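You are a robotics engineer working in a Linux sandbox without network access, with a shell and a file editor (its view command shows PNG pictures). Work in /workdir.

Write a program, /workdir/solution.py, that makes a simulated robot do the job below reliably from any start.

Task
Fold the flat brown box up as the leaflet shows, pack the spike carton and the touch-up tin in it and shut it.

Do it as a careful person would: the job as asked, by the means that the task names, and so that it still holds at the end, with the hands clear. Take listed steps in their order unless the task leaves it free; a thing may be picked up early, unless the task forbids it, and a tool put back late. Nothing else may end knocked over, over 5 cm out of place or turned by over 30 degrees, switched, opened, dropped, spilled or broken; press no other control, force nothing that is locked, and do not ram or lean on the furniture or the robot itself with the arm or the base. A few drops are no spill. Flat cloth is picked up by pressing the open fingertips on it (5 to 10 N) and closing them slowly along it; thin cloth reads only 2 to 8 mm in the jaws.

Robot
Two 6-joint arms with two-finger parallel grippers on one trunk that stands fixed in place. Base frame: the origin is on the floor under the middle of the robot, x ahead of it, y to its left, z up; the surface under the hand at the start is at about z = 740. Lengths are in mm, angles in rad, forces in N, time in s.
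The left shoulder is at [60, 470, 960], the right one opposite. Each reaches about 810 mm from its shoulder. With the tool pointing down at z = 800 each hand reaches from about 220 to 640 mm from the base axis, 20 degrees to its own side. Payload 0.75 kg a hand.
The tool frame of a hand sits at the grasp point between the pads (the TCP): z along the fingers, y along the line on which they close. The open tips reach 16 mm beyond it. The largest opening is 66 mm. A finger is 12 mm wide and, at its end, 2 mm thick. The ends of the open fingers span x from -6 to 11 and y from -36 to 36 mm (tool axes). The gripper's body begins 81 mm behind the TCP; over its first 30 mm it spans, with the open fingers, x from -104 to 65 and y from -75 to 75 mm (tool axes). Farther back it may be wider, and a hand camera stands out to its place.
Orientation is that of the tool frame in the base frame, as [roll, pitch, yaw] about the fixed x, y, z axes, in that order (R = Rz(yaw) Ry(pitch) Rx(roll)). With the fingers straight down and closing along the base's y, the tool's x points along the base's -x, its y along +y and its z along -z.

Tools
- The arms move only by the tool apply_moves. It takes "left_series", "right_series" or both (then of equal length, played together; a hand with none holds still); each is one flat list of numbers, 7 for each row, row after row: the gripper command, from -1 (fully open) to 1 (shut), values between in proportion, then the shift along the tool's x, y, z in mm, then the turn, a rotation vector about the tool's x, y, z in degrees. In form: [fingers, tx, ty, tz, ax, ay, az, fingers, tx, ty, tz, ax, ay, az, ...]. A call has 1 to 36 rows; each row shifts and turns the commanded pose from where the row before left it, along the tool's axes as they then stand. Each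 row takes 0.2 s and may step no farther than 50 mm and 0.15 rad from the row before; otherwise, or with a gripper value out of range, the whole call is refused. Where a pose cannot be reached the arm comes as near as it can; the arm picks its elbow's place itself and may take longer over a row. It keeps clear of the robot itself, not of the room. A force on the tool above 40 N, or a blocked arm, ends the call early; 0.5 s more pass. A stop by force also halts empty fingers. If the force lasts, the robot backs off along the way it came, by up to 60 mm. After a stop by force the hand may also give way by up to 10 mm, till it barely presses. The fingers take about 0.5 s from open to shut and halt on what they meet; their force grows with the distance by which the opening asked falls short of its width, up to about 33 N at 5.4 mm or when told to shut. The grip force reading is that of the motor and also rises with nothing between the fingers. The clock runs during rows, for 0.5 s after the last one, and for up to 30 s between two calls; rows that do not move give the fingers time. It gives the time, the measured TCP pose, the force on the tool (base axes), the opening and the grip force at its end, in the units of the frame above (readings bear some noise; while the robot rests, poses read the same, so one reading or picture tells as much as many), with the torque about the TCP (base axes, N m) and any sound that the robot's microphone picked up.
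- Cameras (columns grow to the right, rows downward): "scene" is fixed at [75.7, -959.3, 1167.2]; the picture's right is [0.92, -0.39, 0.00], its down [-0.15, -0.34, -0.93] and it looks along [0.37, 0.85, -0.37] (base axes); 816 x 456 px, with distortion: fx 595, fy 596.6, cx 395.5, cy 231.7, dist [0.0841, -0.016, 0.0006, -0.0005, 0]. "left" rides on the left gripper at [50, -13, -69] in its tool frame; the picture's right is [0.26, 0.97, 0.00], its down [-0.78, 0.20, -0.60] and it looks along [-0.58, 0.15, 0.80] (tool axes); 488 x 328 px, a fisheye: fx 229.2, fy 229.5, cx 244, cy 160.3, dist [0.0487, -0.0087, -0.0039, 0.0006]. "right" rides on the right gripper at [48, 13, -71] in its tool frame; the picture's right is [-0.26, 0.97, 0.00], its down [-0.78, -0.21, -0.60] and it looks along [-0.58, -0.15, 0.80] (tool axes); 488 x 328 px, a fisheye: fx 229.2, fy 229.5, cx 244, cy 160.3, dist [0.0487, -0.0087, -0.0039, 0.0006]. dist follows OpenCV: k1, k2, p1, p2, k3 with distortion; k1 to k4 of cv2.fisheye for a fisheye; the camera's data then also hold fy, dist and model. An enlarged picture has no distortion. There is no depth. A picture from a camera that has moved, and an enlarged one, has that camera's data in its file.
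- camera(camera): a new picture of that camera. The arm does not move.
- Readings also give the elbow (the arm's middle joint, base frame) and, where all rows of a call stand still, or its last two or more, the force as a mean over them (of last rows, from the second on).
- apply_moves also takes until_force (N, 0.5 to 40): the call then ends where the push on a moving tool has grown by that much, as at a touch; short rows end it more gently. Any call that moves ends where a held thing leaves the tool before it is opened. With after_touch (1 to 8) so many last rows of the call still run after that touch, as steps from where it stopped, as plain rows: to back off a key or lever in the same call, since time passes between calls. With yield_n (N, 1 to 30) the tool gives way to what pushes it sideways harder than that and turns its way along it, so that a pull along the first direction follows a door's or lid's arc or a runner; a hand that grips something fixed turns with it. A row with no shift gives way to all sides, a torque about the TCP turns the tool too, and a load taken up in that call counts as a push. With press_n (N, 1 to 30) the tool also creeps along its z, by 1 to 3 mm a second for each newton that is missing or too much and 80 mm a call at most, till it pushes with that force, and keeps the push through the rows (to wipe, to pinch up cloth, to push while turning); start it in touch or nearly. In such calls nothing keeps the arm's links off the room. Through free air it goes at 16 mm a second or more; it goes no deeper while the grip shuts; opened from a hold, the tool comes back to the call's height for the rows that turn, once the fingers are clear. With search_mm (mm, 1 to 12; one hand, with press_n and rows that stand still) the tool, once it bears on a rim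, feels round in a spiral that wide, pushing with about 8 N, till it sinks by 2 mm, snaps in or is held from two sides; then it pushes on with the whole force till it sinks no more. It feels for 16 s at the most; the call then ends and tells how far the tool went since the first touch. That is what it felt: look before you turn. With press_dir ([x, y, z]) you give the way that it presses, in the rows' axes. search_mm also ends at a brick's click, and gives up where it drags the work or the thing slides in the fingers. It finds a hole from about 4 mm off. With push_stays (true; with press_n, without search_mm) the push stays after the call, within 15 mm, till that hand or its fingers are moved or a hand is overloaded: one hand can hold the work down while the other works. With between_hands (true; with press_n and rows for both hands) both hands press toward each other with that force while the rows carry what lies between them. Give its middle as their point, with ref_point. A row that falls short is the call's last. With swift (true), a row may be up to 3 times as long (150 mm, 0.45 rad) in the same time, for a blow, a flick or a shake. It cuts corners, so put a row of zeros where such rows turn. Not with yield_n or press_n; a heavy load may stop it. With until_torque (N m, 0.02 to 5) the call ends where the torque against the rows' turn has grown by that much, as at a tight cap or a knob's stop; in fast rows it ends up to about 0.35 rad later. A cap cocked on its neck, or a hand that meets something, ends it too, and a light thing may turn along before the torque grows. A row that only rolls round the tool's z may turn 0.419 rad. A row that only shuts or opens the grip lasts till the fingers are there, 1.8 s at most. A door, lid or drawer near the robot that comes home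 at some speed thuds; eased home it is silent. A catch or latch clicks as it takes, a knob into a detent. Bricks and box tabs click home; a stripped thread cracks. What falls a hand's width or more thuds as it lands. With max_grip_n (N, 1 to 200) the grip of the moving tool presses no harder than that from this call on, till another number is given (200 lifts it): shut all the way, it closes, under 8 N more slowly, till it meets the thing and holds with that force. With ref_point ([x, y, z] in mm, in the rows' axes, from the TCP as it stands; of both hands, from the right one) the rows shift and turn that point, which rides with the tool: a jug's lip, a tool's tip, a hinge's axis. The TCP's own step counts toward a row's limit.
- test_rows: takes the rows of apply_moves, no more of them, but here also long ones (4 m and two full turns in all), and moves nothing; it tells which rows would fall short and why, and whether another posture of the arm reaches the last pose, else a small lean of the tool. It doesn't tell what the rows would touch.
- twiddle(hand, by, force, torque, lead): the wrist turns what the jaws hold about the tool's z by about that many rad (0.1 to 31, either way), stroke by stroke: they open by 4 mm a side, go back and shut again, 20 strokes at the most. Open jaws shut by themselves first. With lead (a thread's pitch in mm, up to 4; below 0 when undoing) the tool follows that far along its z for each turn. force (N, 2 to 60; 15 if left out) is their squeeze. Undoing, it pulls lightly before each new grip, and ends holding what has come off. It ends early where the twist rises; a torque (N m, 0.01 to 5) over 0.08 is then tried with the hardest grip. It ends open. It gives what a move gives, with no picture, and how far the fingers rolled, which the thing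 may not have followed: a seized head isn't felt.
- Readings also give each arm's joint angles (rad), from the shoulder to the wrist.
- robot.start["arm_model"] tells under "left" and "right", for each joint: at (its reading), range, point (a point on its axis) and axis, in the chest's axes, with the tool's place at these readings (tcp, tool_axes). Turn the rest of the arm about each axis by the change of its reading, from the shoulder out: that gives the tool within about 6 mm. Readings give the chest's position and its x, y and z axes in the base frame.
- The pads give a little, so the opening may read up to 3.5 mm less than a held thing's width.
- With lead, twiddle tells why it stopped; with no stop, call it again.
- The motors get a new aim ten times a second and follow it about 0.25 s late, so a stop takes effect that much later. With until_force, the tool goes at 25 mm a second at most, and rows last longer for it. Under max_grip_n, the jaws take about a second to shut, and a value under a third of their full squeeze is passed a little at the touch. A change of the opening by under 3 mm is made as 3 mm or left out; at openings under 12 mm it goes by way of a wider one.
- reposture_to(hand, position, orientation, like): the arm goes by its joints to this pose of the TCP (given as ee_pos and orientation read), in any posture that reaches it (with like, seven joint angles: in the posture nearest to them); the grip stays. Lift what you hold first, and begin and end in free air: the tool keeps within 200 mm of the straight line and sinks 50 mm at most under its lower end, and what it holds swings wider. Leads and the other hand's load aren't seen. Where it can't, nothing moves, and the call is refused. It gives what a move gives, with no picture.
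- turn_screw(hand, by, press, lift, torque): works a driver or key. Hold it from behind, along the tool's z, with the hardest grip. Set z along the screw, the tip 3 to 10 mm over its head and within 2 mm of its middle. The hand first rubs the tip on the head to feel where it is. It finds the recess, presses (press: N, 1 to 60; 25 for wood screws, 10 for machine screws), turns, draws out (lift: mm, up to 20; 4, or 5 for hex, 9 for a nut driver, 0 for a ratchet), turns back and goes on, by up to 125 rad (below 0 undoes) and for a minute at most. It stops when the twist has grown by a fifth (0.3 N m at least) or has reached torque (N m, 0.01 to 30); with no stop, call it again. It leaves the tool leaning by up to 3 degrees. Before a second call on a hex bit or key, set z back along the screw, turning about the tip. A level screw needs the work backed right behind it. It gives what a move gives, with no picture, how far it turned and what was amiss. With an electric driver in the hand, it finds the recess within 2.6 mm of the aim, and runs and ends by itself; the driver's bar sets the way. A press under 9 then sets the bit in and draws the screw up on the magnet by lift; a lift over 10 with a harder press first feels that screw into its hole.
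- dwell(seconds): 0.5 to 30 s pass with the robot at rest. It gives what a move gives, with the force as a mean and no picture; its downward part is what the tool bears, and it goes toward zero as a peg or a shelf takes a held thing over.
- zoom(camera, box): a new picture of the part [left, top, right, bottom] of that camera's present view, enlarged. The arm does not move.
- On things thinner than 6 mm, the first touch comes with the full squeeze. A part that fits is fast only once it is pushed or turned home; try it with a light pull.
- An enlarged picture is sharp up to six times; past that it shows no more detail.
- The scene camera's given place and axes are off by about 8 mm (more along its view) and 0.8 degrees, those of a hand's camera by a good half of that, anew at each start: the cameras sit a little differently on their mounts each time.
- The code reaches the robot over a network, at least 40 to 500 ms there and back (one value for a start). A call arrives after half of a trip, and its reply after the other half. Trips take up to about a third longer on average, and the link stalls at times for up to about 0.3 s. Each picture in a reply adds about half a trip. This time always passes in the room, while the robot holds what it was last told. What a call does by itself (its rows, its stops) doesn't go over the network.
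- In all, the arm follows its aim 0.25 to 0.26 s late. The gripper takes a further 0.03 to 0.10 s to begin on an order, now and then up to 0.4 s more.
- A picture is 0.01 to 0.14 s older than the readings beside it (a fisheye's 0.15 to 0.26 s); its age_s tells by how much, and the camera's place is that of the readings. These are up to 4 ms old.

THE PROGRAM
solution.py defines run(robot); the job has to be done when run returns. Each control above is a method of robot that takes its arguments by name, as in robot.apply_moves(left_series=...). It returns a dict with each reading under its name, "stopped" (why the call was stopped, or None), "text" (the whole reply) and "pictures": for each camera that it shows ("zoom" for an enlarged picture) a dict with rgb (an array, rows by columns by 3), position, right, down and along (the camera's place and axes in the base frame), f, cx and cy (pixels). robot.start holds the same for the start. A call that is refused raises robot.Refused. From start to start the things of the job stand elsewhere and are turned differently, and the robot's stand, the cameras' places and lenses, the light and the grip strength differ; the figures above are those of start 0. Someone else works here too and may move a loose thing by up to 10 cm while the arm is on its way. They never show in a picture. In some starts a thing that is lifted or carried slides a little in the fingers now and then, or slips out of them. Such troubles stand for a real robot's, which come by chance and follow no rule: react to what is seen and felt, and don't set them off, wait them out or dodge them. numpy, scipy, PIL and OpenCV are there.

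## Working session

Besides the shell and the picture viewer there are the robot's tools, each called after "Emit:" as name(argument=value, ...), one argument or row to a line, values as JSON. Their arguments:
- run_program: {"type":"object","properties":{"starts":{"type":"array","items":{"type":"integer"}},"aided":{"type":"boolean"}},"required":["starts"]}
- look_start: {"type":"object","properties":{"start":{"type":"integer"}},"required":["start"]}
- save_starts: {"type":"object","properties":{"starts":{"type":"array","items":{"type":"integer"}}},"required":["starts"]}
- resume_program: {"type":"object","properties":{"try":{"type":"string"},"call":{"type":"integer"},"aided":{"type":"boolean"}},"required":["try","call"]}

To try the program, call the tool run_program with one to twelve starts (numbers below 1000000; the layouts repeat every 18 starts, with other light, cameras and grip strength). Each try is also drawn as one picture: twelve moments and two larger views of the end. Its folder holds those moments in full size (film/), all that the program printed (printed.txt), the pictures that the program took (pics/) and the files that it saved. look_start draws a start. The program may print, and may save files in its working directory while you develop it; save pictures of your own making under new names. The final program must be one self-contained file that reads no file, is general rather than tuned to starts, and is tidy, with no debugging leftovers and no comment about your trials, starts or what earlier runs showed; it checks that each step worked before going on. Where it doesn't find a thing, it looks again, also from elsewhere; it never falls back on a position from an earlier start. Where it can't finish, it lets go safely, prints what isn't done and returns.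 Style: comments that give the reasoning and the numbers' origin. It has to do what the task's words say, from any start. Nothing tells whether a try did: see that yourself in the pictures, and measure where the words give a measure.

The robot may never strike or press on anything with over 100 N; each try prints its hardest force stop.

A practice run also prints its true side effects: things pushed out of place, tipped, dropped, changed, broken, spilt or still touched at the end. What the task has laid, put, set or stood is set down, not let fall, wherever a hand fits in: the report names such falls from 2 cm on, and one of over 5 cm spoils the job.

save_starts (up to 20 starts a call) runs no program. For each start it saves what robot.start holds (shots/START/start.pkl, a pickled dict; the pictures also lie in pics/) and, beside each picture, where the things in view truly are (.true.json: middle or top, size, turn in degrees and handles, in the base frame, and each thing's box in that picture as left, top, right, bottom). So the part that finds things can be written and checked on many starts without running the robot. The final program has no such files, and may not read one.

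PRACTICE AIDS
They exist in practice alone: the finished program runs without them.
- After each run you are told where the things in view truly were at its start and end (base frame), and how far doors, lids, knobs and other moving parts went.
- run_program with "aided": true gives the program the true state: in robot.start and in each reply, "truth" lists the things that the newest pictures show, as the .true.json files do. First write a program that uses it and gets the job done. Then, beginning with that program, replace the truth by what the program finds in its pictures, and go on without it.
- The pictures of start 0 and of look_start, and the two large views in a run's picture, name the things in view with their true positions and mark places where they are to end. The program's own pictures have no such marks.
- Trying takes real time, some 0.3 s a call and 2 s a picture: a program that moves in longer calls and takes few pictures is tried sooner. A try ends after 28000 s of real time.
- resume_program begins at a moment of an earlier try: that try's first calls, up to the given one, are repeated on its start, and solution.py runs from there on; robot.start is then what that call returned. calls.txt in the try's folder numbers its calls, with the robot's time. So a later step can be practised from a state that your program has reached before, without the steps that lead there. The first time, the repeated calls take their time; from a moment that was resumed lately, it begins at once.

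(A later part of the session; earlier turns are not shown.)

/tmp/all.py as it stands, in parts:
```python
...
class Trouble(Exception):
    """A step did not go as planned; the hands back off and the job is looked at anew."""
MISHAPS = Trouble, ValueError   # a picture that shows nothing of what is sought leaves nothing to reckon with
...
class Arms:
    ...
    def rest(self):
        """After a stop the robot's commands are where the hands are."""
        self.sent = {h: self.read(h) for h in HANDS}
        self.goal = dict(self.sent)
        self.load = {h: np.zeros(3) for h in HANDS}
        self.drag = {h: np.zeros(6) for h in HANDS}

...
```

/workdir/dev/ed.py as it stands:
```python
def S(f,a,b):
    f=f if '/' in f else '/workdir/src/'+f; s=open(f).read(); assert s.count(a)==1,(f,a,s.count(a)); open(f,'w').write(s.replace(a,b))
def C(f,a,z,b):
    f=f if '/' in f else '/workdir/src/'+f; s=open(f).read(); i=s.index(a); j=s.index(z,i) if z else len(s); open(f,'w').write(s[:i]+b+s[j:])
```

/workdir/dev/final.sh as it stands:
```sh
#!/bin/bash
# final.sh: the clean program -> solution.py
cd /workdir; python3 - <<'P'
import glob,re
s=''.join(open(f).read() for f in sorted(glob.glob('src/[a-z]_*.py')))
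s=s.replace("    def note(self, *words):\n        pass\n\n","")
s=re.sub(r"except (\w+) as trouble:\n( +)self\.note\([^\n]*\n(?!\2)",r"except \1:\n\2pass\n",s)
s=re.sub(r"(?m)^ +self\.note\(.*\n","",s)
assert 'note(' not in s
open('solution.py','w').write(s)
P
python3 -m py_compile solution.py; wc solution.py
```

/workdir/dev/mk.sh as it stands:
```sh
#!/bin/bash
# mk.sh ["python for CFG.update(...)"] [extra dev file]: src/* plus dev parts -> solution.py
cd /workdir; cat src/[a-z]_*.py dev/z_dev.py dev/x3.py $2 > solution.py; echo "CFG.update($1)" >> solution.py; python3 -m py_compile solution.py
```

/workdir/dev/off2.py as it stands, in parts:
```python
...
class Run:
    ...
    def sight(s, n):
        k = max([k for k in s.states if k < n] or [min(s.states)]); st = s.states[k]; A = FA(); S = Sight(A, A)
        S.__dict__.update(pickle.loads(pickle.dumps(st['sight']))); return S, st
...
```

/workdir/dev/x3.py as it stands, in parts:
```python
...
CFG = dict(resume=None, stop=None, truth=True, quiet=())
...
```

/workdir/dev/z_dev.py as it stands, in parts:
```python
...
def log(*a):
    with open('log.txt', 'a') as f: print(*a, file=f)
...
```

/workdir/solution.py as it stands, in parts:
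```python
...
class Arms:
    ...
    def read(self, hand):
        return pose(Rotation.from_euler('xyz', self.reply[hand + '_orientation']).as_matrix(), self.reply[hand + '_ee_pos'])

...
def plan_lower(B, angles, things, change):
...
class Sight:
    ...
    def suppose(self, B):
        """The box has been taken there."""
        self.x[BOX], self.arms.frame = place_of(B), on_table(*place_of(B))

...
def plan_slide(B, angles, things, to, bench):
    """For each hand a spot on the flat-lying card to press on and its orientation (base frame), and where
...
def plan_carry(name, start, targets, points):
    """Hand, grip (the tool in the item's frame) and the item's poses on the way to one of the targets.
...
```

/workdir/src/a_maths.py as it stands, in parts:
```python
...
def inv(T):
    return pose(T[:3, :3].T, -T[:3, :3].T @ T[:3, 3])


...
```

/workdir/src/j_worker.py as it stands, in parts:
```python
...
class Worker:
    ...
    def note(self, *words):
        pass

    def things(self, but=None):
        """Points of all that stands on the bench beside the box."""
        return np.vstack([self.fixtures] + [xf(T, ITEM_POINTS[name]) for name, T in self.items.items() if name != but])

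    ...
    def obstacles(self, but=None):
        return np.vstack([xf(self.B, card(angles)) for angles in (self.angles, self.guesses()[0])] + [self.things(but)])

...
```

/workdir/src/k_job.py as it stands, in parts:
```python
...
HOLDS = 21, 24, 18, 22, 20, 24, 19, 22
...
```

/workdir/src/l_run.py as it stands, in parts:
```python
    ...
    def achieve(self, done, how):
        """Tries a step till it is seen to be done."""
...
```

```bash
cd /workdir; cat src/a_maths.py src/b_arm.py src/c_motion.py
```

```text
import re
from collections import namedtuple
from functools import cache, partial
from itertools import product

import cv2
import numpy as np
from scipy.linalg import block_diag
from scipy.ndimage import binary_fill_holes, distance_transform_edt
from scipy.spatial import KDTree
from scipy.spatial.distance import cdist
from scipy.spatial.transform import Rotation

TABLE = 740.0                   # height of the bench top
UP = np.array([0.0, 0.0, 1.0])
HANDS = ('left', 'right')
OTHER = {'left': 'right', 'right': 'left'}


class Trouble(Exception):
    """A step did not go as planned; the hands back off and the job is looked at anew."""


MISHAPS = Trouble, ValueError   # a picture that shows nothing of what is sought leaves nothing to reckon with


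# ---------------------------------------------------------------- poses (4 x 4, mm and degrees)

def unit(v):
    v = np.asarray(v, float)
    return v / np.linalg.norm(v)


def cs(deg):
    return np.cos(np.radians(deg)), np.sin(np.radians(deg))


def dot(a, b):
    return (a * b).sum(-1)


def cross(a, b):
    return a[..., [1, 2, 0]] * b[..., [2, 0, 1]] - a[..., [2, 0, 1]] * b[..., [1, 2, 0]]


def turned(vector):
    """Rotation matrix of a rotation vector."""
    return cv2.Rodrigues(np.radians(np.asarray(vector, float)))[0]


def rot(axis, deg):
    return turned(unit(axis) * deg)


def rotvec(R):
    return np.degrees(Rotation.from_matrix(R).as_rotvec())


def pose(R, p):
    T = np.eye(4)
    T[:3, :3], T[:3, 3] = R, p
    return T


def inv(T):
    return pose(T[:3, :3].T, -T[:3, :3].T @ T[:3, 3])


def xf(T, points):
    return np.asarray(points, float) @ T[:3, :3].T + T[:3, 3]


def about(point, R):
    return pose(R, point - R @ point)


def moved(T, shift):
    return pose(T[:3, :3], T[:3, 3] + shift)


def rise(T, height):
    return moved(T, height * UP)


def on_table(x, y, yaw):
    return pose(rot(UP, yaw), [x, y, TABLE])


def place_of(T):
    return np.array([T[0, 3], T[1, 3], np.degrees(np.arctan2(T[1, 0], T[0, 0]))])


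def between(A, B, share):
    R = A[:3, :3] @ turned(share * rotvec(A[:3, :3].T @ B[:3, :3]))
    return pose(R, A[:3, 3] + share * (B[:3, 3] - A[:3, 3]))


def apart(A, B, mm, deg):
    """Distance of two poses in steps of at most mm and deg."""
    turn = np.linalg.norm(rotvec(A[:3, :3].T @ B[:3, :3]))
    return max(np.linalg.norm(A[:3, 3] - B[:3, 3]) / mm, turn / deg)


def frame(z, y):
    """Axes with this z, and y as near as can be to the one given."""
    z = unit(z)
    y = unit(np.asarray(y, float) - z * (z @ y))
    return np.column_stack([cross(y, z), y, z])


def lean(toward, deg):
    """Direction that points down, leaning by deg toward a level direction."""
    c, s = cs(deg)
    return np.r_[s * unit(toward[:2]), -c]


# ---------------------------------------------------------------- one arm's geometry
# Lengths from the arm model: shoulder to elbow, elbow to wrist, wrist to TCP. The joints are taken as
# waist azimuth, upper arm elevation, elbow bend, forearm roll, wrist pitch and wrist roll.

SHOULDER = {'left': np.array([60.0, 470, 960]), 'right': np.array([60.0, -470, 960])}
UPPER, FORE, HAND = 305.9, 300.0, 200.0
TIP = 16.0                      # the fingertips' reach beyond the TCP
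OPEN, SHUT = 66.0, 0.0          # openings of the jaws
STIFFNESS = np.array([60.0, 290, 300, 24, 140, 12])         # N m / rad, measured by pressing on the bench
STICTION = np.array([0.15, 0.8, 0.4, 0.2, 0.3, 0.15])       # degrees that each joint stays behind its command


def bearing(azimuth, elevation):
    return np.stack([np.cos(elevation) * np.cos(azimuth), np.cos(elevation) * np.sin(azimuth), np.sin(elevation)], -1)


def wrist_of(hand, T):
    """From the shoulder to the wrist. Like `joints` and `ease`, it takes one pose or an array of them."""
    return T[..., :3, 3] - HAND * T[..., :3, 2] - SHOULDER[hand]


def joints(hand, T):
    y, z, wrist = T[..., :3, 1], T[..., :3, 2], wrist_of(hand, T)
    d, azimuth = np.sqrt(dot(wrist, wrist)), np.arctan2(wrist[..., 1], wrist[..., 0])
    up = np.arcsin(wrist[..., 2] / d) + np.arccos(np.minimum((d * d + UPPER ** 2 - FORE ** 2) / (2 * d * UPPER), 1))
    bend = np.arccos(np.minimum((d * d - UPPER ** 2 - FORE ** 2) / (2 * UPPER * FORE), 1))
    along, aside = bearing(azimuth, up - bend), bearing(azimuth + np.pi / 2, 0 * d)
    above = cross(along, aside)
    pitch, roll = np.arccos(np.clip(dot(z, along), -1, 1)), np.arctan2(dot(z, aside), -dot(z, above))
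    axis = np.cos(roll)[..., None] * aside + np.sin(roll)[..., None] * above
    return np.degrees([azimuth, up, bend, roll, pitch, np.arctan2(dot(cross(axis, y), z), dot(axis, y))])


def tool_at(hand, q):
    azimuth, up, bend, roll, pitch, spin = np.radians(q)
    along, aside = bearing(azimuth, up - bend), bearing(azimuth + np.pi / 2, 0)
    axis = np.cos(roll) * aside + np.sin(roll) * cross(along, aside)
    z = np.cos(pitch) * along + np.sin(pitch) * cross(axis, along)
    y = np.cos(spin) * axis + np.sin(spin) * cross(z, axis)
    return pose(np.column_stack([cross(y, z), y, z]), SHOULDER[hand] + UPPER * bearing(azimuth, up) + FORE * along + HAND * z)


def bent(hand, T, change):
    """The pose T after this change of the joints."""
    q = joints(hand, T)
    return tool_at(hand, q + change) @ inv(tool_at(hand, q)) @ T


def tip_of(T):
    return T[..., :3, 3] + TIP * T[..., :3, 2]


def yielding(hand, q, force):
    """Degrees by which each joint gives way to a force on the fingertips."""
    here = tip_of(tool_at(hand, q))
    levers = np.array([tip_of(tool_at(hand, q + 0.01 * e)) - here for e in np.eye(6)]) / np.radians(0.01)
    return np.degrees(levers @ force / 1000 / STIFFNESS)


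def give(hand, T, force):
    """How far the soft arm gives way to a force on the fingertips."""
    q = joints(hand, T)
    return np.linalg.norm(tip_of(tool_at(hand, q + 0.01 * yielding(hand, q, force))) - tip_of(tool_at(hand, q))) / 0.01


def ease(hand, T):
    """Roughly the mm left to the arm's limits: full stretch, joint stops and the straight wrist."""
    _, up, _, roll, pitch, spin = joints(hand, T)
    d = np.linalg.norm(wrist_of(hand, T), axis=-1)
    return np.min([595 - d, d - 180, 6 * (up - 11), 2 * (pitch - 18), 2 * (120 - pitch),
                   2 * (110 - abs(roll)), 2 * (165 - abs(spin))], 0)


def tip_pose(p, z, y):
    """The pose with the middle of the fingertips at p."""
    R = frame(z, y)
    return pose(R, np.asarray(p, float) - TIP * R[:, 2])


def finger_pose(p, z, side, flip, opening=OPEN):
    """The pose with the tip of the finger on that side at p; flip says which way round the hand is."""
    T = tip_pose(p, z, flip * np.asarray(side, float))
    return moved(T, -flip * opening / 2 * T[:3, 1] - 2 * T[:3, 0])


# ---------------------------------------------------------------- moving both arms

class Arms:
    """Turns poses into rows. The joints are soft and sticky, so each command leads its aim by what
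    the joints will lag and by what they will give under the load that the hand is to push with.

    Poses and forces, in and out, are true ones in `frame`, which is the box's; `offset` holds how far
    each joint truly stands from its reading."""

    def __init__(self, robot):
        self.robot, self.reply, self.heard = robot, robot.start, ''
        self.frame, self.offset = np.eye(4), {h: np.zeros(6) for h in HANDS}
        self.opening = {h: float(robot.start[h + '_gripper_width']) for h in HANDS}
        self.rest()

    def rest(self):
        """After a stop the robot's commands are where the hands are."""
        self.sent = {h: self.read(h) for h in HANDS}
        self.goal = dict(self.sent)
        self.load = {h: np.zeros(3) for h in HANDS}
        self.drag = {h: np.zeros(6) for h in HANDS}

    def read(self, hand):
        return pose(Rotation.from_euler('xyz', self.reply[hand + '_orientation']).as_matrix(), self.reply[hand + '_ee_pos'])

    def true(self, hand, T):
        return inv(self.frame) @ bent(hand, T, self.offset[hand])

    def as_read(self, hand, T):
        return bent(hand, self.frame @ T, -self.offset[hand])

    def at(self, hand):
        return self.true(hand, self.read(hand))

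    def aim(self, hand):
        return self.true(hand, self.goal[hand])

    def tip(self, hand):
        return tip_of(self.at(hand))

    def force(self, hand):
        """The force that the hand is meant to exert."""
        return self.frame[:3, :3].T @ self.load[hand]

    def width(self, hand):
        return self.reply[hand + '_gripper_width']

    def command(self, hand, load):
        q = joints(hand, self.goal[hand])
        return tool_at(hand, q + STICTION * self.drag[hand] + yielding(hand, q, load))

    def path(self, ways, step, turn, swing):
        """Cuts the ways into rows of (pose, opening); the k-th entries of both hands are reached together."""
        now = {h: (self.goal[h], self.opening[h]) for h in ways}
        rows = []
        for k in range(max(map(len, ways.values()))):
            lines, count = {}, 1
            for h, way in ways.items():
                entry = way[min(k, len(way) - 1)]
                T, opening = entry if isinstance(entry, tuple) else (None, entry) if np.isscalar(entry) else (entry, now[h][1])
                start, end = now[h][0], now[h][0] if T is None else self.as_read(h, T)
                if swing:
                    ends = joints(h, start), joints(h, end)
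                    lines[h] = lambda t, h=h, q=ends: tool_at(h, q[0] + t * (q[1] - q[0]))
                else:
                    lines[h] = lambda t, a=start, b=end: between(a, b, t)
                marks = [lines[h](t) for t in np.linspace(0, 1, 11 if swing else 2)]
                longest = max(apart(a, b, step, turn) for a, b in zip(marks, marks[1:]))
                count = max(count, int(np.ceil((len(marks) - 1) * longest - 1e-6)))
                now[h] = end, opening
            rows += [{h: (lines[h]((i + 1) / count), now[h][1]) for h in ways} for i in range(count)]
        return rows

    def go(self, ways, step=30.0, turn=7.0, hold=0, swing=False, push=None, press=None, along=-UP, free=False, **options):
        """ways: for each hand a list of poses, openings or (pose, opening), or one of these.

        push: the force that a hand is to exert by the end. press: the robot keeps this force `along` a
        direction by itself. free: the move ends in free air, so what is left of the error is made up
        for in the next move. swing: go by the joints instead of in a straight line."""
        rows = self.path({h: w if isinstance(w, list) else [w] for h, w in ways.items()}, step, turn, swing)
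        want = {h: self.frame[:3, :3] @ push[h] if h in (push or ()) else self.load[h] for h in ways}
        pressing = self.frame[:3, :3] @ unit(along) if press else np.zeros(3)
        if press:
            want = {h: w + (press - w @ pressing) * pressing for h, w in want.items()}
            # The robot takes one direction in tool axes for both hands, so two hands get their mean.
            options.update(press_n=press, press_dir=unit(sum(pressing @ self.goal[h][:3, :3] for h in ways)).tolist())
        commands = []
        for k, row in enumerate(rows + rows[-1:] * hold):
            for h, (T, opening) in row.items():
                if not press:
                    self.drag[h] = np.clip(self.drag[h] + (joints(h, T) - joints(h, self.goal[h])) / 0.3, -1, 1)
                self.goal[h], self.opening[h] = T, opening
                self.load[h] = self.load[h] + (want[h] - self.load[h]) / max(len(rows) - k, 1)
            commands.append({h: (self.command(h, self.load[h]), self.opening[h]) for h in row})
        self.send(commands, pressing, options)
        for h in ways:
            off = self.read(h)[:3, 3] - self.goal[h][:3, 3]
            if press:
                self.goal[h] = moved(self.goal[h], (off @ pressing) * pressing)
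                self.sent[h] = self.command(h, self.load[h])
            elif free:
                self.sent[h] = moved(self.sent[h], off)

    def send(self, commands, pressing, options):
        carrying, slips = options.pop('carrying', False), 0
        while commands:
            series, played, before = {h + '_series': [] for h in commands[0]}, [], dict(self.sent)
            while commands and len(played) < 36:
                parts = int(max(apart(self.sent[h], T, 46, 8.2) for h, (T, _) in commands[0].items())) + 1
                for h, (T, opening) in commands[0].items():
                    T, R = between(self.sent[h], T, 1 / parts), self.sent[h][:3, :3]
                    shift, self.sent[h] = T[:3, 3] - self.sent[h][:3, 3], T
                    shift -= (shift @ pressing) * pressing
                    grip = float(np.clip(1 - 2 * opening / OPEN, -1, 1))
                    series[h + '_series'] += [grip, *(R.T @ shift).tolist(), *rotvec(R.T @ T[:3, :3]).tolist()]
                played.append(commands.pop(0) if parts == 1 else commands[0])
            try:
                self.reply = self.robot.apply_moves(**series, **options)
            except self.robot.Refused as refusal:
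                self.rest()
                self.sent = before
                raise Trouble(refusal) from refusal
            self.heard += ' '.join(re.findall(r'heard: (.*)', self.reply['text']))
            why = self.reply['stopped'] or ('out of reach' if 'out of reach' in self.reply['text'] else None)
            if not why:
                continue
            row, slips = re.search(r'row (\d+)', why), slips + 1
            if 'left the tool' not in why or carrying or not row or slips > 5:
                self.rest()
                raise Trouble(why)
            # Card that slides out from between the fingers counts as a lost load. Nothing is wrong then,
            # but the stop has taken the push off both hands, so that is put back before going on.
            self.sent = {h: self.read(h) for h in HANDS}
            idle = {h: (self.command(h, 0.85 * self.load[h]), self.opening[h]) for h in HANDS if not pressing.any()}
            commands = played[int(row[1]) - 1:] + commands
            commands = [{**idle, **each} for each in commands[:1] + commands]
```

```bash
cd /workdir; cat src/d_blank.py src/g_sight.py src/g_sight2.py
```

```text
# ---------------------------------------------------------------- the box
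# Box frame: origin under the middle of the floor, y toward the lid, z up. The outlines are those of
# the flat blank, measured in rectified pictures; the card is 3 mm thick and bends about its middle.

CARD = 3.0
HALF_W, HALF_D, WALL = 86.5, 81.5, 53.0         # floor's half width and half depth, walls' height
LID_AT, FLAP_AT, WING_AT = 134.6, 287.5, 82.0   # creases of lid, flap and wings
EAR_AT = 78.3


def mirrored(outline):
    return [(-x, y) for x, y in outline][::-1]


def whole(half):
    return half + mirrored(half)


def make_panels():
    """name: (parent, point on the crease, direction away from the crease, outline)"""
    panels = {
        'floor': (None, (0, HALF_D), (0, -1), whole([(HALF_W, -HALF_D), (HALF_W, HALF_D)])),
        'front': ('floor', (0, -HALF_D), (0, -1), whole([(HALF_W, -134.6), (HALF_W, -HALF_D)])),
        'top': ('front', (0, -134.6), (0, -1), whole([(81.5, -141.5), (81.5, -134.6)])),
        'inner': ('top', (0, -141.5), (0, -1), whole([(79.5, -191), (81.5, -141.5)])),
        'back': (None, (0, HALF_D), (0, 1), whole([(HALF_W, HALF_D), (HALF_W, LID_AT)])),
        'lid': ('back', (0, LID_AT), (0, 1), whole([(82.5, LID_AT), (82.5, FLAP_AT)])),
        'flap': ('lid', (0, FLAP_AT), (0, 1), whole([(78, FLAP_AT), (66, 333.5)]))}
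    side = [(HALF_W, -EAR_AT), (139.5, -EAR_AT), (139.5, EAR_AT), (HALF_W, EAR_AT)]
    ear = [(89, EAR_AT), (137, EAR_AT), (137, 118), (127, 136.5), (89, 136.5)]
    wing = [(WING_AT, 141), (92, 142), (104, 151), (114, 163), (128.5, 190), (128.5, 264), (WING_AT, 281)]
    for sign, tag, flip in ((1, '+', list), (-1, '-', mirrored)):
        panels['side' + tag] = ('floor', (sign * HALF_W, 0), (sign, 0), flip(side))
        panels['front ear' + tag] = ('side' + tag, (sign * 113, -EAR_AT), (0, -1), flip([(x, -y) for x, y in ear]))
        panels['back ear' + tag] = ('side' + tag, (sign * 113, EAR_AT), (0, 1), flip(ear))
        panels['wing' + tag] = ('lid', (sign * WING_AT, 227), (sign, 0), flip(wing))
    return panels


PANELS = make_panels()


def placed(angles):
    """Where each panel's flat coordinates lie in the box frame at these fold angles.

    The floor and the back wall share a crease that lies on the bench; their angles count from the bench."""
    out = {None: np.eye(4)}
    for name, (parent, crease, away, _) in PANELS.items():
        out[name] = out[parent]
        if angles.get(name):
            out[name] = out[parent] @ about(np.array([*crease, CARD / 2]), rot([away[1], -away[0], 0], angles[name]))
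    return out


def rim(outline, step):
    """Points along an outline, each with the outline's direction there."""
    corners = np.array(outline, float)
    points, ways = [], []
    for a, b in zip(corners, np.roll(corners, -1, 0)):
        n = int(np.linalg.norm(b - a) / step) + 1
        points += [a + (b - a) * (i + 0.5) / n for i in range(n)]
        ways += [unit(b - a)] * n
    return np.pad(points, ((0, 0), (0, 1))), np.pad(ways, ((0, 0), (0, 1)))


def spread(outline, step):
    """Points all over a panel, in the middle of the card."""
    corners = np.array(outline, np.float32)
    (x0, y0), (x1, y1) = corners.min(0), corners.max(0)
    inner = [(x, y) for x in np.arange(x0 + step, x1 - step / 2, step) for y in np.arange(y0 + step, y1 - step / 2, step)
             if cv2.pointPolygonTest(corners, (x, y), False) > 0]
    flat = np.vstack([corners, rim(outline, step)[0][:, :2], np.reshape(inner, (-1, 2))])
    return np.c_[flat, np.full(len(flat), CARD / 2)]


SPREAD = {name: spread(panel[3], 12) for name, panel in PANELS.items()}
RIM, RIM_WAY = np.concatenate([rim(panel[3], 6) for panel in PANELS.values()], 1)
RIM_PANEL = np.concatenate([[k] * len(rim(panel[3], 6)[0]) for k, panel in enumerate(PANELS.values())])
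RINGS = [np.pad(np.vstack([np.linspace(a, b, int(np.hypot(*np.subtract(a, b)) / 15) + 2)[:-1]
                           for a, b in zip(panel[3], panel[3][1:] + panel[3][:1])]), ((0, 0), (0, 1)))
         for panel in PANELS.values()]


def posed(B, angles):
    """The poses of all panels in the base frame, as an array."""
    where = placed(angles)
    return B @ np.array([where[name] for name in PANELS])


def lying(where, panels, flat):
    """Where these flat points of these panels lie."""
    return np.einsum('nij,nj->ni', where[panels, :3, :3], flat) + where[panels, :3, 3]


def card(angles, skip=(), above=6):
    """Points of the card that stand higher than `above` over the bench."""
    where = placed(angles)
    points = np.vstack([xf(where[name], SPREAD[name]) for name in PANELS if name not in skip])
    return points[points[:, 2] > above]

# ---------------------------------------------------------------- keeping track of box and cameras

BOX = np.arange(3)
OWN = {'scene': np.arange(3, 9), 'left': np.arange(9, 21), 'right': np.arange(21, 33)}
# Spreads in mm and degrees. The mounts' are the given ones; of the joints, the two rolls have the most play.
SCENE_DOUBT, MOUNT_DOUBT = [6, 6, 12, 0.6, 0.6, 0.6], [3, 3, 6.5, 0.35, 0.35, 0.35]
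JOINT_DOUBT, JOINT_DRIFT = [1, 1, 1, 3.5, 1.5, 3.5], [0.12, 0.15, 0.2, 0.35, 0.3, 0.35]
# How far from the model's outline edges are sought in each round of a fit, in pixels.
NEAR, FAR = (16, 10, 6, 4), (34, 24, 16, 10, 6, 4)
# The share of the outline that was found, of how many points that could show; the state, its covariance; the fold angles.
Fit = namedtuple('Fit', 'share count x P angles')


class Sight:
    """A Kalman filter over the box's place (x, y, yaw), the cameras' mounts and the joints' offsets.

    Every picture of the box tells where that hand truly is, for the card's outline is known."""

    def __init__(self, robot, arms):
        self.robot, self.arms, self.bench, self.chart = robot, arms, {}, None
        self.x = np.zeros(33)
        self.P = np.diag(np.r_[np.ones(3), SCENE_DOUBT, np.tile(MOUNT_DOUBT + JOINT_DOUBT, 2)] ** 2)

    def camera(self, view, x):
        own = x[OWN[view.name]]
        T = view.given @ pose(turned(own[3:6]), own[:3])
        return T if view.name == 'scene' else bent(view.name, view.tool, own[6:]) @ inv(view.tool) @ T

    def view(self, name):
        tool = self.arms.read(name) if name in HANDS else None
        view = View(name, self.robot.camera(camera=name)['pictures'][name], tool, self.bench.get(name))
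        self.bench.setdefault(name, view.bench)
        view.T = self.camera(view, self.x)
        return view

    def expect(self, place, mm, deg):
        """The box may have moved: it is about there now."""
        self.x[BOX], self.P[BOX], self.P[:, BOX] = place, 0, 0
        self.P[BOX, BOX] = mm ** 2, mm ** 2, deg ** 2

    def loosen(self, mm, deg):
        """The box may have been pushed by this much."""
        self.P[BOX, BOX] += mm ** 2, mm ** 2, deg ** 2

    def suppose(self, B):
        """The box has been taken there."""
        self.x[BOX], self.arms.frame = place_of(B), on_table(*place_of(B))

    def mount(self, views):
        """Finds a hand camera's place on its mount from where the fingertips show."""
        view, own = views[0], OWN[views[0].name][:6]
        seen, corners = view.fingertips(views[1:]).ravel(), xf(view.tool, CORNERS)
        shown = lambda m: view.project(corners, view.given @ pose(turned(m[3:]), m[:3])).ravel()
        m, stiff = np.zeros(6), np.diag(1 / np.array(MOUNT_DOUBT) ** 2)
        for _ in range(4):
            J = np.array([shown(m + 0.01 * e) - shown(m) for e in np.eye(6)]) / 0.01
            m += np.linalg.solve(J @ J.T + stiff, J @ (seen - shown(m)) - stiff @ m)
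        if np.abs(seen - shown(m)).max() < 2.5:
            self.x[own], self.P[np.ix_(own, own)] = m, np.linalg.inv(J @ J.T + stiff)

    def backed(self, view, points):
        """Which of these points show in front of the bench; floor and wall have the card's colour."""
        ray = points - view.T[:3, 3]
        return on_bench(self.chart, points + ray * (TABLE - points[:, 2:]) / np.minimum(ray[:, 2:], -1)) > 8

    def fit(self, views, angles, reaches=NEAR, start=None):
        """Robust least squares on the distances from the model's outline to the card's edge in the pictures.

        The angles of bent creases are fitted too, by a few degrees."""
        P, names = self.P.copy(), [name for name in PANELS if abs(angles[name]) > 2]
        for name in {view.name for view in views} - {'scene'}:
            P[OWN[name][6:], OWN[name][6:]] += np.square(JOINT_DRIFT)
        stiff = block_diag(np.linalg.inv(P), np.eye(len(names)) / 3.0 ** 2)
        prior = np.r_[self.x, [angles[name] for name in names]]
        panels = lambda z: posed(on_table(*z[BOX]), {**angles, **dict(zip(names, z[33:]))})
        z, steps = np.r_[self.x if start is None else start, prior[33:]], 0.01 * np.eye(len(prior))
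        for reach in reaches:
            where, rows, hits, count = panels(z), [], 0, 0
            shapes = {k: panels(z + steps[k]) for k in np.r_[BOX, 33:len(z)]}
            for view in views:
                view.T = self.camera(view, z)
                panel, flat, uv, normal, scale = view.outline(where)
                off, found, could = view.edges(uv, normal, reach)
                if self.chart is not None:
                    backed = self.backed(view, lying(where, panel, flat))
                    found, could = found & backed, could & backed
                hits, count = hits + (found & could & (np.abs(off) < 1.5 + 1.5 * scale)).sum(), count + could.sum()
                panel, flat, uv, normal = panel[found], flat[found], uv[found], normal[found]
                J, points = np.zeros((len(z), len(uv))), lying(where, panel, flat)
                for k, shape in shapes.items():
                    J[k] = dot(view.project(lying(shape, panel, flat)) - uv, normal) / 0.01
                for k in OWN[view.name]:
                    J[k] = dot(view.project(points, self.camera(view, z + steps[k])) - uv, normal) / 0.01
                # An edge is good to about a pixel and a millimetre; neighbours share their errors, hence the factor.
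                rows.append((J, off[found], 1.5 * (0.7 + scale[found]) * max(1, reach / 6)))
            J, off, sigma = (np.concatenate(part, -1) for part in zip(*rows))
            change = np.zeros(len(z))
            for _ in range(4):
                weight = 1 / (sigma ** 2 * (1 + ((off - change @ J) / (0.25 * reach)) ** 2))
                H = stiff + (J * weight) @ J.T
                change = np.linalg.solve(H, stiff @ (prior - z) + J @ (weight * off))
            z = z + change
        return Fit(hits / max(count, 1), count, z[:33], np.linalg.inv(H)[:33, :33], {**angles, **dict(zip(names, z[33:]))})

    def placed(self, views, x):
        """The views, with their cameras where this state has them."""
        for view in views:
            view.T = self.camera(view, x)
        return views

    def accept(self, fit, views):
        self.x, self.P = fit.x, fit.P
        self.arms.frame, self.arms.offset = on_table(*fit.x[BOX]), {h: fit.x[OWN[h][6:]] for h in HANDS}
        self.placed(views, fit.x)


def search_box(views, angles, xs, ys, yaws):
    """The place on this grid at which the card shows inside the model's outline and none around it."""
    points = card(angles, above=-9)
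    around = np.stack(np.meshgrid(np.arange(-180, 181, 22), np.arange(-235, 380, 22), [0]), -1).reshape(-1, 3)
    distance = cdist(around[:, :2], points[:, :2]).min(1)
    inside, around = points[::9], around[(distance > 14) & (distance < 42)]
    points = np.vstack([inside, around])
    weight = np.r_[np.full(len(inside), 1 / len(inside)), np.full(len(around), -1 / len(around))]
    shifts = np.stack(np.meshgrid(xs, ys, [0]), -1).reshape(-1, 1, 3)
    scores = np.array([sum(pick(view.vote, view.project(shifts + xf(on_table(0, 0, yaw), points))) @ weight for view in views)
                       for yaw in yaws])
    i, j = np.unravel_index(scores.argmax(), scores.shape)
    return np.array([*shifts[j, 0, :2], yaws[i]])

# ---------------------------------------------------------------- reading the fold angles

def family(name):
    """A panel and all that hang on it."""
    return [name] + [member for child, panel in PANELS.items() if panel[0] == name for member in family(child)]


def cut_edge(name):
    """Points along a panel's outline, except along its creases."""
    points = rim(PANELS[name][3], 6)[0]
    others = np.vstack([rim(panel[3], 1)[0] for other, panel in PANELS.items() if other != name])
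    return points[cdist(points, others).min(1) > 1] + CARD / 2 * UP


# Each panel's shape on a 1 mm grid that begins at GRID, and the angles that its crease can take.
GRID = np.array([-150, -200])
STENCILS = {name: cv2.fillPoly(np.zeros((550, 300), np.uint8), [np.int32(np.round(panel[3] - GRID))], 1) for name, panel in PANELS.items()}
CUT_EDGES = {name: cut_edge(name) for name in PANELS}
RANGES = {'floor': (0, 96), 'back': (0, 96), 'side': (0, 120), 'front': (0, 96), 'top': (0, 96), 'inner': (0, 108), 'lid': (0, 96),
          'flap': (0, 108), 'wing': (0, 120), 'front ear': (-60, 132), 'back ear': (-60, 132)}


def meet(rays, T, name):
    """How far each ray (eye, direction) goes to meet a panel, and the upward part of the face's normal there."""
    T = np.float32(inv(T))
    eye, way = rays[:, :3] @ T[:3, :3].T + T[:3, 3], rays[:, 3:6] @ T[:3, :3].T
    t = (CARD / 2 - eye[:, 2]) / (way[:, 2] + 1e-9)
    hit = (t > 0) & (pick(STENCILS[name], eye[:, :2] + t[:, None] * way[:, :2] - GRID) > 0)
    return np.where(hit, t, np.inf), -np.sign(way[:, 2]) * T[2, 2]


class Likeness:
    """Compares the pictures with the box as it would look at given fold angles, ray by ray.

    The card is redder than the bench, and as the light comes from above, the more upright the darker.
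    A panel that is seen edge on covers no rays, so sharp lines along the cut edges count too."""

    def __init__(self, views, B, chart):
        self.views, self.B, self.eyes, self.lines, parts = views, B, [], [], []
        for view in views:
            T = inv(B) @ view.T
            eye, middle = T[:3, 3], MIDDLE[:3, 3] - T[:3, 3]
            step = 3.5 / max(np.linalg.norm(middle), 300)       # 3.5 mm at the box
            u, v = np.meshgrid(*[np.arange(-half, half, step) for half in np.array(view.size[::-1]) / 2 / view.lens['f']])
            r = np.hypot(u, v)
            way = np.stack([u * np.sinc(r / np.pi), v * np.sinc(r / np.pi), np.cos(r)], -1).reshape(-1, 3) @ T[:3, :3].T
            way = way[np.linalg.norm(cross(way, middle), axis=1) < 290]
            tint, light, known = pick(np.dstack([view.tint, view.light, view.known]), view.project(xf(B, eye + 500 * way))).T
            red = np.clip((tint - 0.3 + 0.3 * np.minimum(light, 0)) / 0.4, 0, 1)
            # Red counts against empty space only in front of the bench, for floor and wall are red too.
            backed = on_bench(chart, xf(B, eye - way * eye[2] / np.minimum(way[:, 2:], -0.01))) > 8
            level = np.percentile(light[backed & (red > 0.9)], 85) if (backed & (red > 0.9)).any() else 0
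            parts.append(np.c_[np.tile(eye, (len(way), 1)), way, red, light - level, red * np.where(backed, 1, 0.3)][known > 0.9])
            contrast = sum(cv2.morphologyEx(layer, cv2.MORPH_GRADIENT, np.ones((5, 5), np.uint8)) for layer in (view.light, view.card / 3))
            self.lines.append((np.clip((contrast - 0.1) / 0.2, 0, 1) - 0.4) * view.known)
            self.eyes.append(eye)
        self.rays = np.float32(np.vstack(parts))

    @staticmethod
    def paint(rays, where, names, behind=None):
        """For each ray the distance to the nearest of these panels, and how badly its pixel fits that."""
        depth, misfit = behind or (np.inf, rays[:, 8])
        for name in names:
            t, upward = meet(rays, where[name], name)
            # Measured on the log scale: level card is 0.1 darker than its brightest parts, upright card 0.6.
            shade = np.minimum(((rays[:, 7] + 0.6 - 0.5 * upward) / 0.5) ** 2, 0.8)
            depth, misfit = np.minimum(t, depth), np.where(t < depth, 1 - rays[:, 6] * (1 - shade), misfit)
        return depth, misfit

    def sharpness(self, where, names):
        """How much of these panels' cut edges shows where it should."""
        points = np.vstack([xf(where[name], CUT_EDGES[name]) for name in names])
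        rays = np.vstack([np.c_[np.tile(eye, (len(points), 1)), points - eye] for eye in self.eyes])
        in_sight = np.min([meet(rays, where[name], name)[0] for name in PANELS], 0) > 0.98
        return np.concatenate([pick(lines, view.project(xf(self.B, points))) for view, lines in zip(self.views, self.lines)]) @ in_sight

    def misfit(self, angles, rays, names, behind=None):
        """A point of a cut edge, one every 6 mm, weighs as much as the four rays that pass near it."""
        where = placed(angles)
        return self.paint(rays, where, names, behind)[1].sum() - 4 * self.sharpness(where, names)

    def best_angle(self, angles, name):
        """Tries all angles of one crease. Where the pictures can't tell, the present one stands."""
        moving, where, crease = family(name), placed(angles), PANELS[name][1]
        radius = np.linalg.norm(np.vstack([SPREAD[each][:, :2] for each in moving]) - crease, axis=1).max()
        rays = self.rays[np.linalg.norm(cross(self.rays[:, 3:6], xf(where[name], [*crease, 0]) - self.rays[:, :3]), axis=1) < radius + 3]
        rest = self.paint(rays, where, [each for each in PANELS if each not in moving])
        cost = cache(lambda a: self.misfit({**angles, name: a}, rays, moving, rest) + 0.3 * abs(a - angles[name]))
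        low, high = RANGES[name.strip('+-')]
        best = min([angles[name], *range(low, high + 1, 12 if len(moving) > 3 else 6)], key=cost)
        for step in 6, 3, 1.5:
            best = min([best, max(best - step, low), min(best + step, high)], key=cost)
        return best

    def best_angles(self, guesses, names):
        """Crease by crease from the floor outward, from each of the guesses."""
        found = []
        for angles in map(dict, guesses):
            for _ in range(3):
                before = dict(angles)
                for name in PANELS:
                    if name in names:
                        angles[name] = self.best_angle(angles, name)
                if len(names) == 1 or max(abs(angles[name] - before[name]) for name in names) < 8:
                    break
            found.append(angles)
        return min(found, key=lambda angles: self.misfit(angles, self.rays, PANELS))
```

```bash
cd /workdir; ls *.png dev/*.png 2>/dev/null | head; ls runs | head -5; du -sh runs; df -h /workdir | tail -1
```

```text
002_start1
003_start3
004_start7
005_start3
006_start4
6.0G	runs
/dev/vda        252G  8.2G   73G  11% /
```

```bash
cd /workdir; cat > /tmp/e.py <<'E'
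exec(open('/workdir/dev/ed.py').read())
S('a_maths.py','import re\n','''"""Folds a mailer box as its leaflet shows, packs the spike carton and the touch-up tin, and shuts it.

The order is the leaflet's: sides up, ears in, front wall up and rolled over till its tabs click, back wall up,
wings and flap in; then the two items go in, the lid comes over and the flap is tucked behind the front wall.

The arms are soft and their readings are some millimetres and degrees off, so the box itself is the reference:
its outline is fitted to the pictures before and after each step. That gives its place, its fold angles and
the hands' errors, and tells whether the step worked. A step that did not is tried again after a new look round.
"""
import re
''')
S('e_vision.py','clear[:, reach + 1]\n\n\n','clear[:, reach + 1]\n\n')
S('j_worker.py','m, plan = plan_slide(self.B, self.angles, self.things(), to, self.bench)','plan = plan_slide(self.B, self.angles, self.things(), to, self.bench)[1]')
S('j_worker.py',"self.note('slide', m, ","self.note('slide', ")
S('j_worker.py','m, plan = plan_carry(name, self.items[name], targets, self.obstacles(name))\n','plan = plan_carry(name, self.items[name], targets, self.obstacles(name))[1]\n')
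S('j_worker.py',"self.note('carry', name, m, ","self.note('carry', name, ")
S('k_job.py','m, plan = plan_lower(self.B, self.angles, self.things(), change)','plan = plan_lower(self.B, self.angles, self.things(), change)[1]')
S('j_worker.py','self.sight.suppose(self.B @ inv(B) @ to)','self.sight.suppose(self.B @ inv(B) @ to)')
E
python3 /tmp/e.py; dev/final.sh; cat > dev/unused.py <<'E'
import ast,collections,re
src=open('/workdir/solution.py').read(); tree=ast.parse(src)
loads=collections.Counter(n.id for n in ast.walk(tree) if isinstance(n,ast.Name) and isinstance(n.ctx,ast.Load))
attrs=collections.Counter(n.attr for n in ast.walk(tree) if isinstance(n,ast.Attribute) and isinstance(n.ctx,ast.Load))
for n in ast.walk(tree):
    if isinstance(n,ast.FunctionDef):
        if not loads[n.name] and not attrs[n.name] and n.name not in('run','__init__','__call__'): print('unused def',n.name)
        st={m.id for m in ast.walk(n) if isinstance(m,ast.Name) and isinstance(m.ctx,ast.Store)}|{a.arg for a in n.args.args}|{m.name for m in ast.walk(n) if isinstance(m,ast.ExceptHandler) and m.name}
        ld={m.id for m in ast.walk(n) if isinstance(m,ast.Name) and isinstance(m.ctx,ast.Load)}
        if st-ld-{'_','self'}: print(n.name,st-ld-{'_','self'})
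for n in tree.body:
    if isinstance(n,ast.Assign):
        for m in ast.walk(n):
            if isinstance(m,ast.Name) and isinstance(m.ctx,ast.Store) and not loads[m.id]: print('unused global',m.id)
    if isinstance(n,(ast.Import,ast.ImportFrom)):
        for a in n.names:
            if not loads[a.asname or a.name]: print('unused import',a.name)
for n in ast.walk(tree):
    if isinstance(n,ast.Attribute) and isinstance(n.ctx,ast.Store) and not attrs[n.attr]: print('unused attr',n.attr)
print('longest',max(map(len,src.splitlines())), sum(len(l)>135 for l in src.splitlines()))
print([l for l in src.splitlines() if re.search(r'\bpass\b',l) and l.strip()=='pass'])
E
python3 dev/unused.py; grep -n -B3 "^ *pass$" solution.py
```

```text
  1965  14725 107634 solution.py
plan_prise {'angles'}
plan_lock {'angles'}
longest 147 11
['                pass', '                pass']
1907-                self.go({h: rise(self.aim(h), 25)}, push={h: NO_FORCE}, step=6, max_grip_n=200)
1908-                self.go({h: self.over(h, self.aim(h), self.obstacles(), 120)}, step=12)
1909-            except Trouble:
1910:                pass
--
1928-                    self.sight.suppose(on_table(*fit.x[BOX]))
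1929-                    return self.inspect(10, 4)
1930-            except MISHAPS:
1931:                pass
```

```bash
cd /workdir; cat > /tmp/e.py <<'E'
exec(open('/workdir/dev/ed.py').read())
S('l_run.py',"                self.note('stuck', trouble)\n","                print(f'The {h} hand could not be lifted: {trouble}')\n")
S('l_run.py',"                self.note('lost', trouble)\n","                print(f'Looking again from elsewhere: {trouble}')\n")
S('l_run.py','''    def achieve(self, done, how):
        """Tries a step till it is seen to be done."""
        why = 'it did not come out right'
        for self.tried in range(len(HOLDS)):
            if done():
                return
            self.note('step', how)
            try:
                how()
            except MISHAPS as trouble:
''','''    def achieve(self, what, done, how):
        """Tries a step till it is seen to be done."""
        why = None
        for self.tried in range(len(HOLDS)):
            if done():
                return
            if why:
                print(f'Once more, {what}: {why}')
            why = 'it did not come out right'
            self.note('step', how)
            try:
                how()
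            except MISHAPS as trouble:
''')
S('l_run.py','self.achieve(done, how)','self.achieve(what, done, how)')
S('/workdir/dev/x3.py',"    def note(s, what, *w):\n","""    def note(s, what, *w):
        s.note2(what, *w)
        key = (getattr(s, 'what', ''), what); s.shown[key] = s.shown.get(key, 0) + 1
        if (*key, s.shown[key]) in CFG.get('fault', ()): s.arms.rest(); raise Trouble('FAULT ' + what)
    def note2(s, what, *w):
""")
S('/workdir/dev/x3.py',"log('RESULT', *a)","log('RESULT' if not a[0].startswith('Once') else 'AGAIN', *a)")
E
python3 /tmp/e.py; cat dev/sum.sh; dev/mk.sh ""
```

```text
#!/bin/bash
# sum.sh RUN: one line per start
for d in $(ls -d /workdir/runs/$1_*/ | sort -V); do echo -n "$(basename $d): "; grep -E "====|trouble|^end|Error|Trouble:|^RESULT|lost|stuck|moved" $d/log.txt | sed -E 's/ +t=[0-9]+ real=[0-9]+$//; s/^[0-9]+ ==== //; s/ \|.*//; s/\(the readings.*//; s/ side//; s/back ear/be/; s/front ear/fe/; s/spike //; s/touch-up //; s/stopped in row [0-9]+ //; s/the force on the tool passed its limit at//' | cut -c1-90 | tr '\n' ';'; echo; done
```

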